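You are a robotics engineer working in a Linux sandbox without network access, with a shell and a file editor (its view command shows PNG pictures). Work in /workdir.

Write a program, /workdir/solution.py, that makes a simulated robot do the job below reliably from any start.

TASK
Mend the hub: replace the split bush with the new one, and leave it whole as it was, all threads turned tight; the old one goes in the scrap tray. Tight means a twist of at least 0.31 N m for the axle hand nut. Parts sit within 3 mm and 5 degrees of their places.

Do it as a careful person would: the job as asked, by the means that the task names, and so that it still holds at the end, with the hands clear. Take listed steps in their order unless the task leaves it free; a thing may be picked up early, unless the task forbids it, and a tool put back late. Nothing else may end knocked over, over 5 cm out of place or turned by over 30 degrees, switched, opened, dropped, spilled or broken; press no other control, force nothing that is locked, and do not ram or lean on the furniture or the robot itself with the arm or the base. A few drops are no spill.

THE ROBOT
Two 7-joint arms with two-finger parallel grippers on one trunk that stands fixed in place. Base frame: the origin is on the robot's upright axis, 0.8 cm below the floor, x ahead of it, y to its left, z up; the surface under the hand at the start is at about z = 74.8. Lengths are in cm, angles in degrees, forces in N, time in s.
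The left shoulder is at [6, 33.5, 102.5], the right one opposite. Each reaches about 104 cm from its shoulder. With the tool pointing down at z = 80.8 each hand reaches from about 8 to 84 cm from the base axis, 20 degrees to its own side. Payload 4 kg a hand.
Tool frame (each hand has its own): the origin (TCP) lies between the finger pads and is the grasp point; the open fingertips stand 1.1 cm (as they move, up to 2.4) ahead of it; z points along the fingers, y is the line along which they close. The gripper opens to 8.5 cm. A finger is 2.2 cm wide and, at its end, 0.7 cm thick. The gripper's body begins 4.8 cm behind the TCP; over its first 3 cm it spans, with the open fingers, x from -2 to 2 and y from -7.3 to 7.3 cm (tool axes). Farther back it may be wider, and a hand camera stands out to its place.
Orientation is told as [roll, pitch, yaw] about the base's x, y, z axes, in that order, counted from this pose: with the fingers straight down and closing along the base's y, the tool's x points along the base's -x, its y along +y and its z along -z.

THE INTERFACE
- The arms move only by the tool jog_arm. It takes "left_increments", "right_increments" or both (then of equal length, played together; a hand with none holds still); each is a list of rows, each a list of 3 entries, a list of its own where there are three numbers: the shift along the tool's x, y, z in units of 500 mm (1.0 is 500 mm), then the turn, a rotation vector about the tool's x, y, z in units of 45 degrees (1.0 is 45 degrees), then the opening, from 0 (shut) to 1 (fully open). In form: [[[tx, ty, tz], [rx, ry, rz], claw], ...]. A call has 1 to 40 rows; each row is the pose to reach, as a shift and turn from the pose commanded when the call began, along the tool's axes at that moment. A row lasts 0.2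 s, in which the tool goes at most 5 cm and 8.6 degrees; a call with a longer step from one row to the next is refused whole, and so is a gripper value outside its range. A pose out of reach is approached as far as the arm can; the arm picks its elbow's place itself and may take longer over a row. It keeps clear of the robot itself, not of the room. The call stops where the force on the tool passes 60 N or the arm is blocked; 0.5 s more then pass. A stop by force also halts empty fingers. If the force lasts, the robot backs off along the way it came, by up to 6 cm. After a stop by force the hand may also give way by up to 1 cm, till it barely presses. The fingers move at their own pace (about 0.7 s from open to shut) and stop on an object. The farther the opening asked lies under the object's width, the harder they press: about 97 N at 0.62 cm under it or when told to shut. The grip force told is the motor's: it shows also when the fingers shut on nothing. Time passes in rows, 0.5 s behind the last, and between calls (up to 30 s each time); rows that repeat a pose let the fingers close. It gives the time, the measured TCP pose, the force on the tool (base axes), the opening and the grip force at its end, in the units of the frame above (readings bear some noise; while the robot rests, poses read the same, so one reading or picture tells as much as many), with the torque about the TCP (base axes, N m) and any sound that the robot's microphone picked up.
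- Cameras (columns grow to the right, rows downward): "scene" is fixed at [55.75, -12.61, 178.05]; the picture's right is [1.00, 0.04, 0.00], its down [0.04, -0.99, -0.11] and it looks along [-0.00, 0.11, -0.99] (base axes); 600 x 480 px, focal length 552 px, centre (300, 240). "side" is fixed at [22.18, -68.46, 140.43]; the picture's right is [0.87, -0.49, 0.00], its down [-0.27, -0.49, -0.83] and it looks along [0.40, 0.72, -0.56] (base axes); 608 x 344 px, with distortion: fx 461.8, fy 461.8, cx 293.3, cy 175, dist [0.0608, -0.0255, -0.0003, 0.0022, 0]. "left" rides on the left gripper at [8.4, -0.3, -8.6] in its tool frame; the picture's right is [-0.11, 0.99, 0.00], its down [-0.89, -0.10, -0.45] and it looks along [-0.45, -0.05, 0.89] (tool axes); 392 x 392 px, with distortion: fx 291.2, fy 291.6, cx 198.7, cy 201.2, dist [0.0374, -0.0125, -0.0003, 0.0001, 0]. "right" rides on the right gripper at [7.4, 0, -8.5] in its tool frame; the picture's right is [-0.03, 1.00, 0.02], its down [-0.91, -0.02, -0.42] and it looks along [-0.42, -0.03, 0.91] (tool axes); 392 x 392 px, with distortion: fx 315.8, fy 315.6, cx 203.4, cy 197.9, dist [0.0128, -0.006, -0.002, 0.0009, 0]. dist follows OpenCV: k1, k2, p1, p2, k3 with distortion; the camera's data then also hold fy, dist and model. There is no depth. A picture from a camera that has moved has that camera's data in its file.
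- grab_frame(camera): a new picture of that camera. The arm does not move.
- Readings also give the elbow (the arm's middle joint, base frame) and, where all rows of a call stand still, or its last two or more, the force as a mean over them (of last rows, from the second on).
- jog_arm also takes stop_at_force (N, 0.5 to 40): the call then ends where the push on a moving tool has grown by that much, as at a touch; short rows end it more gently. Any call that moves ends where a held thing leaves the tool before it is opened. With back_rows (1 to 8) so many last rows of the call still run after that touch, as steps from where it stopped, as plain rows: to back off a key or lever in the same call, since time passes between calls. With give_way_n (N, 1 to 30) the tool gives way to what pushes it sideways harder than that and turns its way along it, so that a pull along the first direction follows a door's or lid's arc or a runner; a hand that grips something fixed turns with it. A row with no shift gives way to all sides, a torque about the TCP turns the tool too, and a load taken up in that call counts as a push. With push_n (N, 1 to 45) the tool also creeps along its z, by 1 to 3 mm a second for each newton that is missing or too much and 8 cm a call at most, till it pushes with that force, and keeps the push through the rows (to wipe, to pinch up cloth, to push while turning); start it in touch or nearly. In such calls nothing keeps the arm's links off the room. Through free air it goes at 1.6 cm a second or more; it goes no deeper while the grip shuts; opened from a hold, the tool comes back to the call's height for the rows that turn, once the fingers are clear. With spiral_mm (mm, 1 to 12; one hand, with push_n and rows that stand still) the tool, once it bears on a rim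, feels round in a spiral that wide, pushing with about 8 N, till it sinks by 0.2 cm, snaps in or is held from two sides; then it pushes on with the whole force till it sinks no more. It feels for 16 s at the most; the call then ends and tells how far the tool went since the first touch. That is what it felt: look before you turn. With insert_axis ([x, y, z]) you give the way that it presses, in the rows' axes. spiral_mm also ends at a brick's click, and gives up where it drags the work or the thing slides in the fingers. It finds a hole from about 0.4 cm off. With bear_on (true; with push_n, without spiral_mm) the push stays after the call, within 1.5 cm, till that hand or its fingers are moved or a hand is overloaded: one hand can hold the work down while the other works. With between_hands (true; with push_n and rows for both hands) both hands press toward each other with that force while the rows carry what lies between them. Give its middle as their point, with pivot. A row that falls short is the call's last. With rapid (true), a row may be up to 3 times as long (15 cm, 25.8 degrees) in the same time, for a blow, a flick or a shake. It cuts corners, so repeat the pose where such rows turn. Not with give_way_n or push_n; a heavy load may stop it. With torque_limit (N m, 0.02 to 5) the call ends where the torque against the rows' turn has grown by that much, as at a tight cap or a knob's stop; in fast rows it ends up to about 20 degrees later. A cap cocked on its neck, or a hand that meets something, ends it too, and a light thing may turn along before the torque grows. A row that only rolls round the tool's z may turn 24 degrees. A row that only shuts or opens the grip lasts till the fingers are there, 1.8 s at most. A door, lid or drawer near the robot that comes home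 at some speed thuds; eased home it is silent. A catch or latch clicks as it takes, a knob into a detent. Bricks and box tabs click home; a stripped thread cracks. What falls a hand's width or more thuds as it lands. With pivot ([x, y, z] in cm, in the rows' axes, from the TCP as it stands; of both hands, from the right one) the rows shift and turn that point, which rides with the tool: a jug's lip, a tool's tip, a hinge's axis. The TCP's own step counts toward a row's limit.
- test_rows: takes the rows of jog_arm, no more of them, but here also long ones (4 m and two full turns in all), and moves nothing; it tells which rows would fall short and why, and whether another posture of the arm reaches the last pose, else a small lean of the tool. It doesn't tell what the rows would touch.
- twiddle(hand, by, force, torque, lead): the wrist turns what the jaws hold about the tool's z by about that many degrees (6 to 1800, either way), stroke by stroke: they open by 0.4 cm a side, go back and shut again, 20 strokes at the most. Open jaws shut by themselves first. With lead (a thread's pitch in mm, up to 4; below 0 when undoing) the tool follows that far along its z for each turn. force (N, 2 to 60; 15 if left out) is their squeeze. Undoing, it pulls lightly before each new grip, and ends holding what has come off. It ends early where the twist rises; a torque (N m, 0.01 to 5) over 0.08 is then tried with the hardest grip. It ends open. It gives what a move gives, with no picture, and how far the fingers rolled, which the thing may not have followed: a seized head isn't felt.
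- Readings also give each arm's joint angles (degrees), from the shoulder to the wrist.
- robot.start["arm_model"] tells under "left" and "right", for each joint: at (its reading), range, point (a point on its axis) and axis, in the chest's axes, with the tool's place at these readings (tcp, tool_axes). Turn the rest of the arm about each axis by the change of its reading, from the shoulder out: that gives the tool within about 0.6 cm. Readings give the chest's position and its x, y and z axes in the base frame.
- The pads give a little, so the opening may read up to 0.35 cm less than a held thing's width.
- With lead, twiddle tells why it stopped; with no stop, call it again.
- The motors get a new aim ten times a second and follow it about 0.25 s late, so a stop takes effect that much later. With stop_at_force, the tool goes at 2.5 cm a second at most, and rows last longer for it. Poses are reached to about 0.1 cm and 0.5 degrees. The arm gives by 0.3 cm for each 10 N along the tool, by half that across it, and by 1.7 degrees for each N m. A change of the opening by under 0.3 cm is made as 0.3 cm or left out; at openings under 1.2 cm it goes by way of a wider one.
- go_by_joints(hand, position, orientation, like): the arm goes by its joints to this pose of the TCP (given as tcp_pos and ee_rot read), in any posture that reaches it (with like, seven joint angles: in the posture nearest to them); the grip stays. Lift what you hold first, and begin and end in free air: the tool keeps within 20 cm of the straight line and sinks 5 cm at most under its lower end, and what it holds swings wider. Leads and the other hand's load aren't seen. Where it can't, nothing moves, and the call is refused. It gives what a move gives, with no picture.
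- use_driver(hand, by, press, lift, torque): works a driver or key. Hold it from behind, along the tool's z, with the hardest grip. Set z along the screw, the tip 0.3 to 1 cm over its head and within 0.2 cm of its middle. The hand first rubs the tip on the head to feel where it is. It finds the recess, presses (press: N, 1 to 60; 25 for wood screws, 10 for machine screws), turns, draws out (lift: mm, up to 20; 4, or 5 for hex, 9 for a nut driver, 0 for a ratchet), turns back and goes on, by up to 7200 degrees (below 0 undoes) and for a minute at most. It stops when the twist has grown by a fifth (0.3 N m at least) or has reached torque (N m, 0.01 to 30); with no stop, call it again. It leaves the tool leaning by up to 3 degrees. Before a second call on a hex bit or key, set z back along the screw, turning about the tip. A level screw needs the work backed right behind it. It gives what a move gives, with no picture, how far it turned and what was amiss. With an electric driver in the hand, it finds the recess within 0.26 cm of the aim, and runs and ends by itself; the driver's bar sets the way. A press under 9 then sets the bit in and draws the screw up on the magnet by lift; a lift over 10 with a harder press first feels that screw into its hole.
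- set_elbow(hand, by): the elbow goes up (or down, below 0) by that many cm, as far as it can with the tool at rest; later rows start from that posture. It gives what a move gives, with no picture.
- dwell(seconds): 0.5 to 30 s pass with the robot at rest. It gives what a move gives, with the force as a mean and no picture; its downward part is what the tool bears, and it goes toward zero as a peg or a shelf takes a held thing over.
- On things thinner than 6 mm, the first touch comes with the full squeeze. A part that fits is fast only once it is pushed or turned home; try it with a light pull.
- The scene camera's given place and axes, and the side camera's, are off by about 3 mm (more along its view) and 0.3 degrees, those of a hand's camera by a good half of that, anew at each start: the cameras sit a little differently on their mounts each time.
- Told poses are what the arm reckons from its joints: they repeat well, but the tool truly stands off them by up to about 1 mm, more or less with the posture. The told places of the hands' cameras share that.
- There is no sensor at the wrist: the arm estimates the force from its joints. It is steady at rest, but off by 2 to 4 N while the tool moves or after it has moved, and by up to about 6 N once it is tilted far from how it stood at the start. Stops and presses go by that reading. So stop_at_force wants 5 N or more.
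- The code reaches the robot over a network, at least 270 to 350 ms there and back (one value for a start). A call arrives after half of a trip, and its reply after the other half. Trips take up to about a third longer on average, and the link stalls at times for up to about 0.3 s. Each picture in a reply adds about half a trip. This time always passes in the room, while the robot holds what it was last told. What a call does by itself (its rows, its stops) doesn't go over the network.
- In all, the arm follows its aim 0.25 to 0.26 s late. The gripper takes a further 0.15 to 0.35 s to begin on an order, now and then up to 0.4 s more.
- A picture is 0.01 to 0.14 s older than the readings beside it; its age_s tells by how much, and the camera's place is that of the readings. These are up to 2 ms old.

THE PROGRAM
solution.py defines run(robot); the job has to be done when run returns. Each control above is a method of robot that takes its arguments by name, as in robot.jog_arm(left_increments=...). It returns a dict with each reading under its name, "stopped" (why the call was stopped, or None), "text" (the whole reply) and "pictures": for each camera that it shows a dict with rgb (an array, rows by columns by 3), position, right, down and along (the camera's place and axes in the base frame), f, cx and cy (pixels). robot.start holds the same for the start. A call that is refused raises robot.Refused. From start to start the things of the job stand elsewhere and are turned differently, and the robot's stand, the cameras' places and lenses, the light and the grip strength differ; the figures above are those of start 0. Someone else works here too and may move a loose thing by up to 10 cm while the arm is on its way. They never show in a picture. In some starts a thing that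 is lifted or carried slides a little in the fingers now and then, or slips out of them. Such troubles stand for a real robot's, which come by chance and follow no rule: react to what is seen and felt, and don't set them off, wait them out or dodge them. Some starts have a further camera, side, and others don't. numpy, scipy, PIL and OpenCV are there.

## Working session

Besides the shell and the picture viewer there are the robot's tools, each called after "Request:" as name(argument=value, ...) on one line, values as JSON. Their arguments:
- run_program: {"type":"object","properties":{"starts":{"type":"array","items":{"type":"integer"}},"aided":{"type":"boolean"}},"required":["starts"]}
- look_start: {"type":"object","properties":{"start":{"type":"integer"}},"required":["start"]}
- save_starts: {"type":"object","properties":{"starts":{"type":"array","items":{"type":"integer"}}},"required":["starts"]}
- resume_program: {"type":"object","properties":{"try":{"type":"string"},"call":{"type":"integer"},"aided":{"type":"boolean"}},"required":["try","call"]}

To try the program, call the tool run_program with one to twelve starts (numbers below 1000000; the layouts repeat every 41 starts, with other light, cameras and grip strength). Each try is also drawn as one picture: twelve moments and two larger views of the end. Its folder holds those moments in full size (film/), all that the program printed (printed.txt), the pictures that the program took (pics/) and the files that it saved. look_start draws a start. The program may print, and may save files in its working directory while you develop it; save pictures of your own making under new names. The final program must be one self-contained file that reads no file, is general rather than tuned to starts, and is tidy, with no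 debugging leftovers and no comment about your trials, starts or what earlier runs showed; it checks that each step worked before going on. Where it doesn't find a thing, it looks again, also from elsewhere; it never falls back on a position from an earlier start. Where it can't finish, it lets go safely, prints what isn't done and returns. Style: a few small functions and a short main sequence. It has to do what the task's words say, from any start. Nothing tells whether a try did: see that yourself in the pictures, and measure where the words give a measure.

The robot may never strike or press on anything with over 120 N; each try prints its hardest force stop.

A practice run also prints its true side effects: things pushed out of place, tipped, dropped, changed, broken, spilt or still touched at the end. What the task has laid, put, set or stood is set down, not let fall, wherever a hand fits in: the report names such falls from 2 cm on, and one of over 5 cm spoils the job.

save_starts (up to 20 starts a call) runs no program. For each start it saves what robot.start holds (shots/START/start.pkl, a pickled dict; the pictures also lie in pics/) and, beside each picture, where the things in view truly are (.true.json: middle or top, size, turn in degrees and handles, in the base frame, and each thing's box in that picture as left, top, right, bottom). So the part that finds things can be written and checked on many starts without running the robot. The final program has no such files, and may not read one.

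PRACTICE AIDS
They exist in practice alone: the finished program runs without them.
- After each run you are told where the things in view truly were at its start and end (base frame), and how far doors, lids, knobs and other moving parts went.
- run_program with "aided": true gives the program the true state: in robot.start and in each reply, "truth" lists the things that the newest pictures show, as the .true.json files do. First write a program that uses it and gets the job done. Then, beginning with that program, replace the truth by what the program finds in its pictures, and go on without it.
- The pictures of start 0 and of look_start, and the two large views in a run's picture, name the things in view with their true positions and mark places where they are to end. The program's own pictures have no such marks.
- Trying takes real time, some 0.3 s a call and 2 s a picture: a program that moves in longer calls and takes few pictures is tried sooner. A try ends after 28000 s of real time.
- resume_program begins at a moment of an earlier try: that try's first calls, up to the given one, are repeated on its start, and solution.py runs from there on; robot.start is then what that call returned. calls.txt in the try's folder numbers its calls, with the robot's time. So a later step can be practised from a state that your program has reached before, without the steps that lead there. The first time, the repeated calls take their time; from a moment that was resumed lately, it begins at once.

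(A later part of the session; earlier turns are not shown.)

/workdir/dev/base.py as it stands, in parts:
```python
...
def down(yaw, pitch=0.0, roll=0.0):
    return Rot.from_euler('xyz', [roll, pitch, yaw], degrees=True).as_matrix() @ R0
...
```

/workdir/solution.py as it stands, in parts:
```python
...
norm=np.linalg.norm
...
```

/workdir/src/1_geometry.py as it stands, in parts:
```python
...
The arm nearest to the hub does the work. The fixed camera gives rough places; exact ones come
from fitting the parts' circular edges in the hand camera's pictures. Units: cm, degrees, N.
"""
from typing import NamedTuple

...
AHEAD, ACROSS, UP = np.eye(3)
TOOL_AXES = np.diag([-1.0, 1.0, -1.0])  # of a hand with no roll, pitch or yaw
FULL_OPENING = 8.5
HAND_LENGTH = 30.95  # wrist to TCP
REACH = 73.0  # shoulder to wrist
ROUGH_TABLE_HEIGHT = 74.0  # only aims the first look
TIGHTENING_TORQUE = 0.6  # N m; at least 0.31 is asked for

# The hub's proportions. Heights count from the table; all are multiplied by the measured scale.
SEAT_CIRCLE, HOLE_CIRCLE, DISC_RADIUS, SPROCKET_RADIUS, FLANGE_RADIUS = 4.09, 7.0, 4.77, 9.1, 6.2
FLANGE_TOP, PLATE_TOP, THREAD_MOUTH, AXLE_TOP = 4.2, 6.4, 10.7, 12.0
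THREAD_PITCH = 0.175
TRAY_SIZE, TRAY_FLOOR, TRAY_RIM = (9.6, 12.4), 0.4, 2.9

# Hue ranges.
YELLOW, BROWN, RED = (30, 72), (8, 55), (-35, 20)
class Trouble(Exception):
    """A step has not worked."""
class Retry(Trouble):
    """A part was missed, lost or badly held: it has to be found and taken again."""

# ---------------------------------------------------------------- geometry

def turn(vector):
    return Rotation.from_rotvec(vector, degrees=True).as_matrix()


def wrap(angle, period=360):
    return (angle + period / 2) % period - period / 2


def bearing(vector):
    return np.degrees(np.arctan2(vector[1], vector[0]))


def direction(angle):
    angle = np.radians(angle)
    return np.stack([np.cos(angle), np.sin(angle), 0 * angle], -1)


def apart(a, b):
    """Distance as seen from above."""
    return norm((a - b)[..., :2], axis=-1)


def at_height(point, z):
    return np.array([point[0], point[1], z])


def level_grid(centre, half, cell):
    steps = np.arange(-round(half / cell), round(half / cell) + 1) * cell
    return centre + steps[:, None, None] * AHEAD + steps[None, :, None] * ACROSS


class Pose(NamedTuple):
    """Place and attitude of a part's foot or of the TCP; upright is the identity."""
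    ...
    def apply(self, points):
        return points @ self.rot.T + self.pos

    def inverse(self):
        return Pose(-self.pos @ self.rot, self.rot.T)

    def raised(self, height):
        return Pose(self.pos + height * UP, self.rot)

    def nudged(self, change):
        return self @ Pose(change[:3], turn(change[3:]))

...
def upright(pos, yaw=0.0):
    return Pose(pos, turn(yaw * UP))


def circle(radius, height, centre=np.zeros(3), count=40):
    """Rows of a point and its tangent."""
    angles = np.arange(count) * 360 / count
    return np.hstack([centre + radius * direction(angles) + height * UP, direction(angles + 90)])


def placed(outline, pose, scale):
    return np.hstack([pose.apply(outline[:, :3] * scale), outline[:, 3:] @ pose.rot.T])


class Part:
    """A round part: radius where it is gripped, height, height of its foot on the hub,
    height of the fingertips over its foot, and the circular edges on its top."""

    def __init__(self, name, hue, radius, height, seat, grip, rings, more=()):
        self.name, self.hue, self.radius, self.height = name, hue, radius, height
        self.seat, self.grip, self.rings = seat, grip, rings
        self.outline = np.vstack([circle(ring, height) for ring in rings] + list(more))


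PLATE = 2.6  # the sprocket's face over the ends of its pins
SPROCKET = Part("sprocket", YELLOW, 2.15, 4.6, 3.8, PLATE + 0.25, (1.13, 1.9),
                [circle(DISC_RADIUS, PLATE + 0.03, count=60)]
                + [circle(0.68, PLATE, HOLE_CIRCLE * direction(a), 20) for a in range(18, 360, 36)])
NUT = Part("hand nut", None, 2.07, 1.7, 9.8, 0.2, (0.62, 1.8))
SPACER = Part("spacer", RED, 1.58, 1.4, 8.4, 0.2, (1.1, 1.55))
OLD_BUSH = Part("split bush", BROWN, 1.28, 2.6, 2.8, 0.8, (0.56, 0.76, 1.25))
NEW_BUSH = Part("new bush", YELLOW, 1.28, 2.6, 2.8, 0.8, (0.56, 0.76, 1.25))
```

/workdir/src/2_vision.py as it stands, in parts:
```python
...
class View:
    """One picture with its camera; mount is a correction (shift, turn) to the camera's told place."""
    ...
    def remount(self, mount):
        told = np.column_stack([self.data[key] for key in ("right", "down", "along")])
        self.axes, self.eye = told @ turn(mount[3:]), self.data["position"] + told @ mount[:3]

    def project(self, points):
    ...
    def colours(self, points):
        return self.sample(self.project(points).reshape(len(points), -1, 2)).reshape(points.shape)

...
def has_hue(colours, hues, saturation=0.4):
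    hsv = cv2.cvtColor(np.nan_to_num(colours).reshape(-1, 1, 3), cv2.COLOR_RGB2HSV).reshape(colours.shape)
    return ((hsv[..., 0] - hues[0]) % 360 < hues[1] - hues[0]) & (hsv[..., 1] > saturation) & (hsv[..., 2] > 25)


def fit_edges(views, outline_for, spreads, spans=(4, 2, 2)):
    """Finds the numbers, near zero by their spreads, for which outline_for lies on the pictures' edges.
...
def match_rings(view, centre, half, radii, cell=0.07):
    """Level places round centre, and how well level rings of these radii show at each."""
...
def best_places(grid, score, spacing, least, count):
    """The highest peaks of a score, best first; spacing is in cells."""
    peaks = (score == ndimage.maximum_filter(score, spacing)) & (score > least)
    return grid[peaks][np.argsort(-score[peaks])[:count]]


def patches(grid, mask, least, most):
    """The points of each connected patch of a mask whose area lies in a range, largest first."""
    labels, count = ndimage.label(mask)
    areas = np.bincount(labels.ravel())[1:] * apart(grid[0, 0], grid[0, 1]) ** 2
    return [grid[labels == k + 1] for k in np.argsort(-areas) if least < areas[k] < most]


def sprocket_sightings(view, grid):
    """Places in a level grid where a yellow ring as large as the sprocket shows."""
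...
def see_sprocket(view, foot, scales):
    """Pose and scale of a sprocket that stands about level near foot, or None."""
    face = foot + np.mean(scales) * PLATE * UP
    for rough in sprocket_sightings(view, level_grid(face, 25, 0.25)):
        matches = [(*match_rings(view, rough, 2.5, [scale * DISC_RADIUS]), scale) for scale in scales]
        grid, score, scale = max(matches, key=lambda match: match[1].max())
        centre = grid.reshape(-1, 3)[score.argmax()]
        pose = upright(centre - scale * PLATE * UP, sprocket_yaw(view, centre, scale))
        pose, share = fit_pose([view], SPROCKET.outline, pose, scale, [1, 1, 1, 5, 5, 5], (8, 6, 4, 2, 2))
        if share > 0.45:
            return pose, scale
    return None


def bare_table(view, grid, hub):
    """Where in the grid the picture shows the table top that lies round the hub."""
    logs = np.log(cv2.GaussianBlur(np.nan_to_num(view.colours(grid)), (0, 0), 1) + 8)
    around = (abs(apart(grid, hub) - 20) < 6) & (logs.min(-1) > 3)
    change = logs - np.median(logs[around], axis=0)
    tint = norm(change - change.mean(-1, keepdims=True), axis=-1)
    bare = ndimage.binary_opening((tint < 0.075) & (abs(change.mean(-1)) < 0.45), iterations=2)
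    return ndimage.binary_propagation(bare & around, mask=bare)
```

```bash
cd /workdir && python3 - <<'E'
import re
s=open('src/1_geometry.py').read()
i=s.index('class Part:')
s=s[:i]+'''class Part:
    """A round thing: its radius and height, the height of its foot on the hub, the width at which it is
    gripped, the height of the fingertips over its foot, and the radii of the edges on its top."""

    def __init__(self, name, hue, radius, height, seat=0.0, width=0.0, grip=0.0, rings=(), more=()):
        self.name, self.hue, self.radius, self.height = name, hue, radius, height
        self.seat, self.width, self.grip, self.rings = seat, width, grip, rings
        self.outline = np.vstack([np.empty((0, 6)), *(circle(ring, height) for ring in rings), *more])


PLATE = 2.6  # the sprocket's face over the ends of its pins
SPROCKET = Part("sprocket", YELLOW, 9.1, 4.6, 3.8, 4.2, PLATE + 0.3, (1.13, 1.9),
                [circle(DISC_RADIUS, PLATE + 0.03, count=60)]
                + [circle(0.68, PLATE, HOLE_CIRCLE * direction(a), 20) for a in range(18, 360, 36)])
NUT = Part("hand nut", None, 2.1, 1.7, 9.8, 4.1, 0.25, (0.62, 1.81))
SPACER = Part("spacer", RED, 1.6, 1.4, 8.4, 3.1, 0.2, (1.1, 1.55))
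OLD_BUSH = Part("split bush", BROWN, 1.3, 2.6, 2.8, 2.6, 1.55, (0.6, 0.79, 1.23))
NEW_BUSH = Part("new bush", YELLOW, 1.3, 2.6, 2.8, 2.6, 1.55, (0.6, 0.79, 1.23))
TRAY = Part("scrap tray", RED, 7.5, 2.9)
'''
s=s.replace('''SEAT_CIRCLE, HOLE_CIRCLE, DISC_RADIUS, SPROCKET_RADIUS, FLANGE_RADIUS = 4.09, 7.0, 4.77, 9.1, 6.2
FLANGE_TOP, PLATE_TOP, THREAD_MOUTH, AXLE_TOP = 4.2, 6.4, 10.7, 12.0
THREAD_PITCH = 0.175
TRAY_SIZE, TRAY_FLOOR, TRAY_RIM = (9.6, 12.4), 0.4, 2.9
''','''SEAT_CIRCLE, HOLE_CIRCLE, DISC_RADIUS = 4.09, 7.0, 4.77
THREAD_MOUTH, AXLE_TOP, THREAD_PITCH = 10.7, 12.0, 0.175
TRAY_SIZE, TRAY_FLOOR = (9.6, 12.4), 0.4
''')
s=s.replace('TIGHTENING_TORQUE =','LOOKOUT_HEIGHT = 32.0  # of the TCP over the table; clears the leaflet\nTIGHTENING_TORQUE =')
s=s.replace('''    def nudged(self''','''    def turned(self, angle):
        return Pose(self.pos, self.rot @ turn(angle * UP))

    def nudged(self''')
open('src/1_geometry.py','w').write(s)
s=open('src/2_vision.py').read()
s=s.replace('''def bare_table(''','''def see_ring(view, part, foot, scale, half=12.0):
    """Pose of a small part that stands level within half of foot, or None."""
    top, radii = scale * part.height * UP, scale * np.array(part.rings)
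    for centre in best_places(*match_rings(view, foot + top, half, radii), 15, 0.15, 8):
        pose, share = fit_pose([view], part.outline, Pose(centre - top), scale, [0.3, 0.3, 0, 0, 0, 0], (2, 2))
        face = view.colours(circle(radii[-2:].mean(), 0, pose.pos + top)[:, :3])
        coloured = has_hue(face, part.hue, 0.3) if part.hue else ~has_hue(face, (0, 360))
        if share > 0.6 and coloured.mean() > 0.6:
            yield pose


def see_tray(view, foot, last_row):
    """Pose of the tray if all of it shows near foot, above the given row of the picture; else None."""
    grid = level_grid(foot + TRAY.height * UP, 25, 0.2)
    red = has_hue(view.colours(grid), RED, 0.3) & (view.project(grid)[..., 1] < last_row)
    for patch in patches(grid, ndimage.binary_opening(ndimage.binary_fill_holes(red), iterations=8), 70, 180):
        centre, size, angle = cv2.minAreaRect(patch[:, :2].astype(np.float32))
        if np.allclose(sorted(size), TRAY_SIZE, rtol=0.2):
            yield upright(at_height(centre, foot[2]), angle + 90 * (size[0] > size[1]))


def bare_table(''')
open('src/2_vision.py','w').write(s)
E
cat > src/3_arm.py <<'E'


# ---------------------------------------------------------------- the arm

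def finger_length(width):
    """How far the fingertips stand ahead of the TCP at this opening."""
    return 2.4 - 1.3 * ((width - 1) / 7.5) ** 2


class Arm:
    """One arm. Moves are reckoned from the measured pose, so a repeat takes out what is left over."""

    def __init__(self, robot, side, rest):
        self.robot, self.side, self.rest = robot, side, rest
        self.shoulder = np.add(robot.start["chest position"], robot.start["arm_model"][side]["point"][1])
        self.opening, self.mount = FULL_OPENING, np.zeros(6)
        self.read(robot.start)

    def read(self, reply):
        """Takes in the readings of a reply and tells why its call was stopped."""
        pos, angles, elbow, self.width, self.force = (
            np.array(reply[f"{self.side}_{name}"])
            for name in ("tcp_pos", "ee_rot", "elbow", "gripper_width", "contact_force"))
        self.pose = Pose(pos, Rotation.from_euler("xyz", angles, degrees=True).as_matrix())
        untwisted = bearing(self.pose.apply(HAND_LENGTH * UP) - elbow) + 180
        self.yaw = untwisted + wrap(self.pose.yaw - untwisted)
        return reply["stopped"] or ""

    def easy_yaw(self, point):
        """The yaw that leaves the wrist in the middle of its range, the camera facing the shoulder."""
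        return bearing(point - self.shoulder) + 180

    def reaching(self, pose, pivot):
        """The pose, leant about pivot just enough to be within reach."""
        leans = turn(np.arange(0, 55, 0.1)[:, None] * direction(self.easy_yaw(pivot) + 90))
        spans = norm(pivot + leans @ (pose.apply(HAND_LENGTH * UP) - pivot) - self.shoulder, axis=1)
        lean = leans[np.argmin(np.maximum(spans, REACH))]
        return Pose(pivot + lean @ (pose.pos - pivot), lean @ pose.rot)

    def jog(self, poses, **options):
        axes = self.pose.rot @ TOOL_AXES
        rows = [[((pose.pos - self.pose.pos) @ axes / 50).tolist(),
                 (Rotation.from_matrix(axes.T @ pose.rot @ TOOL_AXES).as_rotvec(degrees=True) / 45).tolist(),
                 self.opening / FULL_OPENING] for pose in poses]
        stopped = self.read(self.robot.jog_arm(**{f"{self.side}_increments": rows}, **options))
        if "left the tool" in stopped and not self.opening:
            raise Retry("it slipped out of the fingers")
        return stopped

    def move(self, target, step, **options):
        """Goes straight toward the target, step cm a row, and tells why it stopped short."""
        easy = self.easy_yaw(target.pos)
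        shift, tilt = target.pos - self.pose.pos, target.lean - self.pose.lean
        twist = easy + wrap(target.yaw - easy) - self.yaw
        count = int(max(norm(shift) / step, (abs(twist) + norm(tilt)) / 7)) + 1
        path = [Pose(self.pose.pos + k * shift, turn(self.pose.lean + k * tilt)).turned(self.yaw + k * twist)
                for k in np.minimum(np.arange(1, count + 2) / count, 1)]
        for first in range(0, len(path), 40):
            stopped = self.jog(path[first:first + 40], **options)
            if stopped:
                break
        return stopped

    def go(self, target, step=3.0, tolerance=0.3):
        """Moves through free air."""
        target = self.reaching(target, target.pos)
        for _ in range(3):
            stopped = self.move(target, step)
            if stopped or norm(self.pose.pos - target.pos) < tolerance:
                break
        if norm(self.pose.pos - target.pos) > 1.5:
            raise Retry(f"the arm did not get where it was sent: {stopped}")

    def feel(self, target, step=0.25, force=7):
        """Moves slowly and tells whether it touched something on the way."""
        return bool(self.move(self.reaching(target, target.pos), step, stop_at_force=force))

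    def rise(self, height, step=3.0):
        if self.pose.pos[2] < height - 0.3:
            self.go(Pose(at_height(self.pose.pos, height), self.pose.rot), step)

    def press(self, force, **options):
        """Bears straight down with the force, then eases off."""
        unloaded = self.force[2]
        self.jog([self.pose] * 8, push_n=force, insert_axis=(-UP @ self.pose.rot @ TOOL_AXES).tolist(), **options)
        self.jog([self.pose.raised(0.03 * max(self.force[2] - unloaded - 3, 0))] * 2)

    def set_opening(self, opening):
        if opening != self.opening:
            self.opening = opening
            self.jog([self.pose] * 3)

    def twiddle(self, **options):
        stopped = self.read(self.robot.twiddle(hand=self.side, force=20, **options))
        self.opening = 0 if "still held" in stopped else float(self.width)
        return stopped

    def picture(self):
        return View(self.robot.grab_frame(camera=self.side)["pictures"][self.side], self.mount)

    def go_aside(self):
        """Leaves the work place and the fixed cameras' view of it."""
        self.rise(self.rest[2])
        self.go(upright(self.rest, self.easy_yaw(self.rest)))
E
cat > src/4_bench.py <<'E'


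# ---------------------------------------------------------------- looking

class Bench:
    """What is known of the work place, and the looking that keeps it up to date."""

    def __init__(self, robot):
        self.robot, self.table, self.scale = robot, ROUGH_TABLE_HEIGHT, 1.0
        scene = View(robot.start["pictures"]["scene"])
        middle = scene.eye + scene.axes[:, 2] * (self.table - scene.eye[2]) / scene.axes[2, 2]
        self.grid = level_grid(middle, 60, 0.5)
        self.arms = [Arm(robot, side, np.array([33, sign * np.clip(sign * middle[1] + 42, 30, 55),
                                                self.table + LOOKOUT_HEIGHT]))
                     for side, sign in (("left", 1), ("right", -1))]
        self.hub, self.bare = Pose(middle), None
        self.places = {}  # where the loose things on the table were last seen or left

    @property
    def arm(self):
        return self.arms[0]

    def choose_arm(self):
        self.arms.sort(key=lambda arm: apart(arm.shoulder, self.hub.pos))

    def picture(self, camera):
        return View(self.robot.grab_frame(camera=camera)["pictures"][camera])

    def fixed_views(self):
        return (self.picture(camera) for camera in ("scene", "side") if camera in self.robot.start["pictures"])

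    def lookouts(self):
        """Places on and round the hub from which to search, as far as the arm gets."""
        points = self.hub.pos + np.vstack([np.zeros(3), 20 * direction(np.arange(0, 360, 45))])
        return points[abs(apart(points, self.arm.shoulder) - 62) < 30]

    def travel(self, target):
        """Goes to a pose of the TCP, high enough on the way for a held part to clear the axle."""
        clear = self.table + AXLE_TOP * self.scale + 7.5
        self.arm.rise(max(clear, target.pos[2]))
        if target.pos[2] < clear:
            self.arm.go(Pose(at_height(target.pos, clear), target.rot))
        self.arm.go(target)

    def look_at(self, point, height=LOOKOUT_HEIGHT, twist=0):
        point = at_height(point, self.table)
        self.travel(self.arm.reaching(upright(point + height * UP, self.arm.easy_yaw(point) + twist), point))
        return self.arm.picture()

    def survey(self):
        """Finds the hub roughly, picks the arm for it and maps the bare table."""
        for arm in self.arms:
            arm.go_aside()
        self.choose_arm()
        views = chain(self.fixed_views(), map(self.look_at, self.lookouts()))
        face = self.grid + (SPROCKET.seat + PLATE) * UP
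        centre = first((centre for view in views for centre in sprocket_sightings(view, face)), "the hub")
        self.hub = Pose(at_height(centre, self.table))
        self.arm.go_aside()
        self.choose_arm()
        self.bare = bare_table(self.picture("scene"), self.grid, self.hub.pos)

    def touch_table(self):
        spot = self.free_spot(NUT)
        self.arm.set_opening(3.0)
        self.travel(spot.raised(7))
        if not self.arm.feel(spot.raised(-2), 0.4):
            raise Trouble("the table is not to be felt")
        self.arm.go(self.arm.pose.raised(0.7))
        self.arm.feel(spot.raised(-2), 0.08)
        self.table = self.arm.pose.pos[2] - finger_length(3.0)

    def measure_hub(self):
        """Fits the hub's place, turn and size, and the hand camera's mount, to pictures from all round."""
        foot, scales = at_height(self.hub.pos, self.table + SPROCKET.seat), np.arange(0.84, 1.17, 0.02)
        looks = (self.look_at(foot, 27, twist) for twist in (0, 90, -90))
        pose, scale = first((seen for view in looks for seen in see_sprocket(view, foot, scales)), "the hub")
        views = [self.look_at(pose.pos, height, twist) for height, twist in ((28, 0), (19, -120), (19, 120), (19, 0))]

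        def outline_for(change):
            self.hub = upright(at_height(pose.pos[:2] + change[:2], self.table), pose.yaw + change[2])
            self.scale, self.arm.mount = scale + change[3], change[4:]
            for view in views:
                view.remount(self.arm.mount)
            return placed(SPROCKET.outline, self.hub.raised(SPROCKET.seat * self.scale), self.scale)

        _, share = fit_edges(views, outline_for, [1, 1, 5, 0.05] + [0.2] * 6, (10, 8, 6, 4, 2, 2))
        if share < 0.45:
            raise Trouble("the pictures of the hub don't agree")
        self.hub = self.facing(SPROCKET, self.hub)

    def facing(self, part, pose):
        """Of the turns in which the part looks the same, the one that is easiest for the wrist."""
        angle = wrap(self.arm.easy_yaw(pose.pos) - pose.yaw)
        return pose.turned(72 * round(angle / 72) if part is SPROCKET else angle)

    def room(self, part):
        """For each cell of the grid, the distance to the table's edge or to anything but the part."""
        taken = ~self.bare | ndimage.binary_opening(
            has_hue(self.picture("scene").colours(self.grid), (RED[0], YELLOW[1])))
        for thing, pose in self.places.items():
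            taken[apart(self.grid, pose.pos) < thing.radius + (thing is part) + 0.5] = thing is not part
        taken |= apart(self.grid, self.hub.pos) < SPROCKET.radius * self.scale
        return ndimage.distance_transform_edt(~taken) * 0.5

    def free_spot(self, part):
        """A bare place for the part, near the hub and in easy reach."""
        span = apart(self.grid, self.arm.shoulder)
        spare = self.room(part) * (abs(span - 52) < 14) - part.radius * self.scale
        wanted = min(3.5 if part is SPROCKET else 6.0, spare.max())
        if wanted < 1.5:
            raise Trouble(f"there is no room for the {part.name}")
        cost = np.where(spare >= wanted, apart(self.grid, self.hub.pos) + 0.2 * span, np.inf)
        return self.facing(NUT, Pose(at_height(self.grid.reshape(-1, 3)[cost.argmin()], self.table)))

    def likely_places(self, thing):
        """Where the thing was last, then where the fixed cameras show its like, then all round."""
        if thing in self.places:
            yield self.places[thing].pos
        self.arm.go_aside()
        grid, area = self.grid + thing.height / 2 * UP, np.pi * thing.radius ** 2
        for view in self.fixed_views():
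            bare = bare_table(view, grid, self.hub.pos)
            mask = has_hue(view.colours(grid), thing.hue, 0.33) if thing.hue else ~bare
            found = [patch.mean(0) for patch in patches(grid, mask & (apart(grid, self.hub.pos) > 7), area / 6, area * 4)]
            yield from sorted(found, key=lambda point: -bare[apart(grid, point) < thing.radius + 3].mean())[:3]
        yield from self.lookouts()

    def sightings(self, thing, view, point, last_row=np.inf):
        foot = at_height(point, self.table)
        if thing is TRAY:
            return see_tray(view, foot, last_row)
        if thing is SPROCKET:
            return (pose for pose, _ in see_sprocket(view, foot, [self.scale]))
        return (pose for pose in see_ring(view, thing, foot, self.scale) if apart(pose.pos, self.hub.pos) > 7.5)

    def find(self, thing):
        """Looks from above at one likely place after another till the thing shows."""
        self.places[thing] = first((pose for point in self.likely_places(thing)
                                    for pose in self.sightings(thing, self.look_at(point), point)),
                                   f"the {thing.name}")
        return self.places[thing]

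    def plumb(self, part, pose, low, high, play=0.0):
        """Sees at which height, from low to high over pose, the part is; play lets it lie to one side."""
        view = self.arm.picture()
        spreads = [play, play, 0.2 * (high > low)] + [2 * (part is SPROCKET)] * 3
        pose, share = max((fit_pose([view], part.outline, pose.raised(height), self.scale, spreads)
                           for height in np.arange(low, high + 0.1, 0.2)), key=lambda fit: fit[1])
        if share < 0.3:
            raise Retry(f"the {part.name} is not seen where it should be")
        return pose

    def find_split_bush(self):
        """The seat with the bush that isn't yellow, turned so that the fingers miss its neighbours."""
        views = [self.look_at(self.hub.pos, 19, twist) for twist in (-100, 100, 0)]
        seats = [upright(SEAT_CIRCLE * direction(angle) + OLD_BUSH.seat * UP, angle) for angle in range(0, 360, 72)]
        outline = np.vstack([placed(OLD_BUSH.outline, seat, 1) for seat in seats])
        self.hub, share = fit_pose(views, outline, self.hub, self.scale, [0.1, 0.1, 0, 0, 0, 2])
        seats = [self.hub @ Pose(seat.pos * self.scale, seat.rot) for seat in seats]
        face = circle(1.0, OLD_BUSH.height)[:, :3] * self.scale
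        yellowness = [max(np.median(np.nan_to_num(view.colours(seat.apply(face))) @ [0, 1, -1]) for view in views)
                      for seat in seats]
        if share < 0.4 or min(yellowness) > 0.7 * sorted(yellowness)[1]:
            raise Trouble("the split bush is not to be told from the others")
        seat = seats[np.argmin(yellowness)]
        return seat.turned(np.clip(wrap(self.arm.easy_yaw(seat.pos) - seat.yaw), -25, 25))
E
cat > src/5_job.py <<'E'


# ---------------------------------------------------------------- handling

class Job(Bench):
    """The handling of the parts. Each step can be begun again after a Retry."""

    def __init__(self, robot):
        super().__init__(robot)
        self.bush_seat = None
        self.held, self.hold = None, None  # the part in the fingers, and its pose as seen from the TCP

    def seat(self, part):
        if part in (OLD_BUSH, NEW_BUSH):
            return self.bush_seat
        return self.facing(part, self.hub.raised(part.seat * self.scale))

    def grasp(self, part, pose):
        """The pose of the TCP that grips the part, with the lean that its seat and its place call for."""
        seat, tips = self.seat(part), part.grip * self.scale * UP
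        grasp = Pose(tips + finger_length(part.width * self.scale) * UP)
        for place in (seat, pose):
            grasp = place.inverse() @ self.arm.reaching(place @ grasp, place.apply(tips))
        return pose @ grasp.raised(1.1 * np.radians(norm(grasp.lean)))

    def open_for(self, part):
        self.arm.set_opening(part.width * self.scale + (2.2 if part is SPROCKET else 1.3))

    def close_on(self, part, pose):
        """Comes down round the part and grips it."""
        grasp = self.grasp(part, pose)
        self.open_for(part)
        if self.arm.feel(grasp, 0.5, 10) and self.arm.pose.pos[2] > grasp.pos[2] + 0.4:
            raise Retry(f"the fingers met something at the {part.name}")
        self.arm.set_opening(0)
        if abs(self.arm.width - part.width * self.scale) > 0.45:
            raise Retry(f"the fingers missed the {part.name}")
        self.hold = self.arm.pose.inverse() @ self.plumb(part, pose, 0, 0, 0.3)

    def held_pose(self):
        """Sees how far the held part has slid, and where it is."""
        pose = self.plumb(self.held, self.arm.pose @ self.hold, -1.4, 0.6, 0.02)
        self.hold = self.arm.pose.inverse() @ pose
        return pose

    def lift(self, part):
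        self.held = part
        self.arm.go(self.arm.pose.raised(2.0), 0.4)
        self.arm.rise(self.table + AXLE_TOP * self.scale + 7.5, 1.5)
        self.held_pose()

    def pick_up(self, part):
        """Takes a loose part from the table, turning the hand to where it has most room."""
        pose, room = self.facing(part, self.find(part)), self.room(part)
        probes = np.array([[0, 3, 0], [0, -3, 0], [0, 6, 0], [0, -6, 0], [10, 0, 0]])

        def ease(angle):
            cells = (pose.turned(angle).apply(probes) - self.grid[0, 0])[:, :2] / 0.5
            return np.minimum(ndimage.map_coordinates(room, cells.T, order=1), 2.5).sum() - abs(angle) / 100

        upright_reach = norm(self.arm.reaching(pose.raised(9), pose.pos).lean) < 1
        angle = max(range(-150, 151, 30), key=ease) if upright_reach and part is not SPROCKET else 0
        self.travel(self.grasp(part, pose.turned(angle)).raised(5))
        near = next(self.sightings(part, self.arm.picture(), pose.pos), None)
        if near is None or apart(near.pos, pose.pos) > 1:
            raise Retry(f"the {part.name} has been moved")
        pose = self.facing(part, upright(at_height(near.pos, self.table), near.yaw)).turned(angle)
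        self.arm.go(self.grasp(part, pose).raised(3), tolerance=0.1)
        self.close_on(part, pose)
        self.lift(part)

    def carry(self, pose):
        """Brings the held part over pose, clear of the axle, and then down to just over it."""
        high = Pose(at_height(pose.pos, self.table + AXLE_TOP * self.scale + 2.5), pose.rot)
        self.arm.go(self.holding(high))
        self.held_pose()

    def holding(self, pose):
        """The pose of the TCP that holds the part at pose."""
        return self.arm.reaching(pose @ self.hold.inverse(), pose.pos)

    def release(self):
        self.open_for(self.held)
        self.held = None
        self.arm.go(self.arm.pose.raised(5), 1.5)

    def set_down(self, pose):
        """Lowers the held part till it stands, and lets go."""
        self.arm.go(self.holding(pose.raised(5)))
        touched = self.arm.feel(self.holding(pose.raised(-1)))
        rest = self.held_pose()
        if not touched or rest.pos[2] > pose.pos[2] + 1:
            raise Retry(f"the {self.held.name} did not come to rest where it should")
        self.places[self.held] = rest
        self.release()

    def park(self):
        spot = self.free_spot(self.held)
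        self.carry(spot)
        self.set_down(spot)

    def recover(self):
        """Puts down what is still held, or notes where it was lost, and draws back."""
        if self.held and self.arm.width > 1:
            self.arm.rise(self.table + AXLE_TOP * self.scale + 7.5, 1.0)
            self.park()
        elif self.held:
            self.places[self.held], self.held = self.arm.pose @ self.hold, None
        if not self.arm.opening:
            self.arm.set_opening(min(self.arm.width + 1.3, FULL_OPENING))
        self.arm.rise(self.table + LOOKOUT_HEIGHT)

    def nut_on_axle(self):
        return self.plumb(NUT, self.seat(NUT), -0.2, 2.0, 0.02)

    def turn_nut(self, nut, angle, **options):
        self.open_for(NUT)
        self.arm.go(self.grasp(NUT, self.seat(NUT)._replace(pos=at_height(self.hub.pos, nut.pos[2]))), 1.0, 0.1)
        return self.arm.twiddle(by=angle, lead=np.sign(angle) * 10 * THREAD_PITCH * self.scale, **options)

    def remove_nut(self):
        """Unscrews the nut till a light pull lifts it, and parks it."""
        if NUT in self.places:
            return
        self.travel(self.grasp(NUT, self.seat(NUT)).raised(4))
        for _ in range(10):
            nut = self.nut_on_axle()
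            if not self.arm.opening:
                self.hold = self.arm.pose.inverse() @ nut
            elif nut.pos[2] > self.table + THREAD_MOUTH * self.scale - 0.2:
                self.close_on(NUT, nut)
            if not self.arm.opening and not self.arm.feel(self.arm.pose.raised(2), 0.2, 12):
                self.lift(NUT)
                return self.park()
            self.turn_nut(nut, -1800)
        raise Trouble("the hand nut does not come off")

    def take_from_hub(self, part):
        if part in self.places:
            return self.pick_up(part)
        seat = self.seat(part)
        self.open_for(part)
        self.travel(self.grasp(part, seat).raised(4))
        self.close_on(part, seat)
        self.lift(part)

    def remove(self, part):
        self.take_from_hub(part)
        self.park()

    def scrap_bush(self):
        if self.bush_seat is None:
            self.bush_seat = self.find_split_bush()
        self.find(TRAY)
        self.take_from_hub(OLD_BUSH)
        floor = self.facing(OLD_BUSH, self.find(TRAY).raised(TRAY_FLOOR))
        self.carry(floor)
        self.set_down(floor)
        inside = self.find(TRAY).inverse().apply(self.places[OLD_BUSH].pos)
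        if (abs(inside[:2]) > np.array(TRAY_SIZE) / 2 - 1).any():
            raise Retry("the split bush is not in the tray")

    def insert(self, seat):
        """Lowers the held part onto its seat; where it catches, feels for the way in and presses."""
        self.arm.go(self.holding(seat._replace(pos=at_height(seat.pos, self.table + AXLE_TOP * self.scale + 0.5))))
        if not self.arm.feel(self.holding(seat.raised(2.2)), 0.5):
            self.held_pose()
            self.arm.go(self.holding(seat.raised(2.0)), tolerance=0.06)
            self.arm.feel(self.holding(seat.raised(-0.5)), 0.2)
        for force in (12, 30, 45):
            if self.held_pose().pos[2] < seat.pos[2] + 0.2:
                return
            self.arm.press(force, spiral_mm=3)
        if self.held_pose().pos[2] > seat.pos[2] + 0.2:
            raise Retry(f"the {self.held.name} does not go home")

    def fit(self, part):
        seat = self.seat(part).raised((THREAD_MOUTH - NUT.seat) * self.scale if part is NUT else 0)
        self.pick_up(part)
        if norm((self.grasp(part, seat) @ self.hold).lean) > 4:
            raise Retry(f"the {part.name} needs a straighter grip")
        self.carry(seat)
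        self.insert(seat)
        self.release()
        del self.places[part]
        if abs(self.plumb(part, seat, -0.4, 1.6, 0.05).pos[2] - seat.pos[2]) > 0.3:
            raise Trouble(f"the {part.name} is not home")

    def tighten_nut(self):
        """Runs the nut down till it takes the full twist twice running, and checks that it is down."""
        self.travel(self.grasp(NUT, self.seat(NUT)).raised(4))
        tight = False
        for _ in range(12):
            was_tight = tight
            tight = "torque asked" in self.turn_nut(self.nut_on_axle(), 1800, torque=TIGHTENING_TORQUE)
            if tight and self.nut_on_axle().pos[2] > self.seat(NUT).pos[2] + 0.25:
                tight = False
                self.turn_nut(self.nut_on_axle(), -360)
            if tight and was_tight:
                return
        raise Trouble("the hand nut does not come tight")

    def look_round(self):
        self.survey()
        self.touch_table()
        self.measure_hub()

    def persist(self, step, *arguments):
        """Does a step, beginning it again when a part was missed, moved or lost."""
        for _ in range(6):
            try:
                return step(*arguments)
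            except Retry as mishap:
                print(f"Trying again: {mishap}.")
                self.recover()
        raise Trouble("it went wrong too often")


def run(robot):
    job = Job(robot)
    steps = [("measure the hub", job.look_round),
             ("take off the hand nut", job.remove_nut),
             ("take off the spacer", job.remove, SPACER),
             ("take off the sprocket", job.remove, SPROCKET),
             ("scrap the split bush", job.scrap_bush),
             ("fit the new bush", job.fit, NEW_BUSH),
             ("fit the sprocket", job.fit, SPROCKET),
             ("fit the spacer", job.fit, SPACER),
             ("fit the hand nut", job.fit, NUT),
             ("tighten the hand nut", job.tighten_nut)]
    try:
        while steps:
            job.persist(*steps[0][1:])
            steps.pop(0)
        print("The hub is mended.")
    except (Trouble, robot.Refused) as trouble:
        print(f"Stopped: {trouble}. Not done: {', '.join(step[0] for step in steps)}.")
    job.recover()
    job.arm.go_aside()
E
python3 - <<'E'
s=open('/workdir/src/1_geometry.py').read()
s=s.replace('from typing import','from itertools import chain\nfrom typing import')
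s=s.replace('''# ---------------------------------------------------------------- geometry
''','''def first(sightings, what):
    for sighting in sightings:
        return sighting
    raise Trouble(f"{what} is nowhere to be seen")


# ---------------------------------------------------------------- geometry
''')
open('/workdir/src/1_geometry.py','w').write(s)
s=open('/workdir/src/2_vision.py').read()
s=s.replace('''            return pose, scale
    return None
''','''            yield pose, scale
''')
open('/workdir/src/2_vision.py','w').write(s)
s=open('/workdir/src/3_arm.py').read()
s=s.replace('for first in range(0, len(path), 40)','for row in range(0, len(path), 40)').replace('path[first:first + 40]','path[row:row + 40]')
open('/workdir/src/3_arm.py','w').write(s)
E
cat > dev/logwrap.py <<'E'


# ---- development wrapper ----
import pickle as _pk, traceback as _tb, time as _time, sys as _sys
_inner_run = run
_notes = []
_W = []
class _Log:
    def __init__(s, robot):
        s._r = robot; s.start = robot.start; s.Refused = robot.Refused; s.log = []; s._keep('start', {}, robot.start)
    def _keep(s, name, kw, r):
        q = dict(r); q['pictures'] = {c: dict(p, rgb=cv2.imencode('.png', p['rgb'])[1]) for c, p in r.get('pictures', {}).items()}
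        st = []; f = _sys._getframe(2); job = None
        while f and f.f_code.co_name not in ('run',):
            st.append(f.f_code.co_name); f = f.f_back
        if f: job = f.f_locals.get('job')
        if job is not None:
            tp = lambda p: None if p is None else (p.pos.copy(), p.rot.copy())
            q['job'] = dict(table=job.table, scale=job.scale, hub=tp(job.hub), side=job.arm.side, mount=job.arm.mount.copy(), held=job.held and job.held.name, hold=tp(job.hold), seat=tp(job.bush_seat), places={k.name: tp(v) for k, v in job.places.items()}, opening=job.arm.opening)
        s.log.append((name, {k: (v if 'increments' not in k else (len(v), v[-1])) for k, v in kw.items()}, q, st[::-1]))
    def __getattr__(s, name):
        f = getattr(s._r, name)
        def g(**kw):
            r = f(**kw); s._keep(name, kw, r); return r
        return g
def _note(**kw): _W[0].log[-1][2].setdefault('notes', []).append(kw)
_fp = fit_pose
def fit_pose(views, outline, pose, *a, **k):
    p, share = _fp(views, outline, pose, *a, **k)
    _note(pos=p.pos.round(2).tolist(), lean=p.lean[:2].round(1).tolist(), yaw=round(float(p.yaw), 1), share=round(float(share), 2)); return p, share
_ti = Trouble.__init__
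def _init(s, *a):
    _ti(s, *a); _note(trouble=a[0]); print('  @', len(_W[0].log) - 1, end=' ')
Trouble.__init__ = _init
def run(robot):
    w = _Log(robot); _W.append(w); t0 = _time.process_time()
    try: _inner_run(w)
    finally:
        _pk.dump(w.log, open('log.pkl', 'wb')); print('cpu', round(_time.process_time()-t0), 'calls', len(w.log), 'presses', [i for i, l in enumerate(w.log) if 'push_n' in l[1]])
E
cat > dev/mk.sh <<'E'
cd /workdir; cat src/*.py > dev/sol.py; cat src/*.py > solution.py; [ "$1" = final ] || cat dev/logwrap.py >> solution.py; python3 -c "import solution"
E
sh dev/mk.sh; wc solution.py
```

```text
  872  4667 40867 solution.py
```

Request:
run_program(starts=[1,29], aided=true)

```text
start 1: the program ran to its end; ended at 884 s after 281 calls; force stops 0; side effects: none; picture: runs/011_start1/film.png
truly, at the start (base frame, cm): bush middle [73.8, 36.6, 76.2], turned 135.0 degrees; pinned sprocket middle [68.5, 18.8, 81.1], turned -77.0 degrees; axle spacer middle [68.5, 18.9, 84.2], turned -77.0 degrees; axle hand nut middle [68.5, 18.9, 85.8], turned -77.0 degrees; cush scrap top [50.9, 27.9, 75.3], turned -50.0 degrees; scrap tray middle [50.9, 27.9, 76.4], turned -50.0 degrees
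truly, at the end (base frame, cm): bush middle [66.4, 22.5, 79.1], turned -172.0 degrees; pinned sprocket middle [68.5, 18.8, 81.1], turned -79.0 degrees; axle spacer middle [68.5, 18.9, 84.2], turned -85.0 degrees; axle hand nut middle [68.5, 18.9, 85.8], turned -163.0 degrees; split bush middle [51.0, 27.9, 76.6], turned -49.0 degrees; cush scrap top [50.9, 27.9, 75.3], turned -50.0 degrees; scrap tray middle [50.9, 27.9, 76.4], turned -50.0 degrees
The hub is mended.
cpu 14 calls 282 presses [169, 199]

start 29: the program ran to its end; ended at 879 s after 270 calls; force stops 0; side effects: none; picture: runs/011_start29/film.png
truly, at the start (base frame, cm): bush middle [64.8, 16.9, 75.4], turned 175.0 degrees; pinned sprocket middle [69.4, 1.4, 80.0], turned -79.0 degrees; axle spacer middle [69.4, 1.5, 82.9], turned -79.0 degrees; axle hand nut middle [69.4, 1.5, 84.6], turned 30.0 degrees; cush scrap top [54.9, 7.1, 74.5], turned -13.0 degrees; scrap tray middle [54.9, 7.1, 75.6], turned -13.0 degrees
truly, at the end (base frame, cm): bush middle [72.9, -0.2, 78.1], turned 101.0 degrees; pinned sprocket middle [69.4, 1.4, 80.0], turned -79.0 degrees; axle spacer middle [69.4, 1.5, 82.9], turned -50.0 degrees; axle hand nut middle [69.4, 1.5, 84.4], turned 34.0 degrees; split bush middle [55.0, 7.0, 75.8], turned 74.0 degrees; cush scrap top [55.0, 7.0, 74.5], turned -13.0 degrees
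  @ 143 Trying again: the new bush has been moved.
The hub is mended.
cpu 14 calls 271 presses []
```

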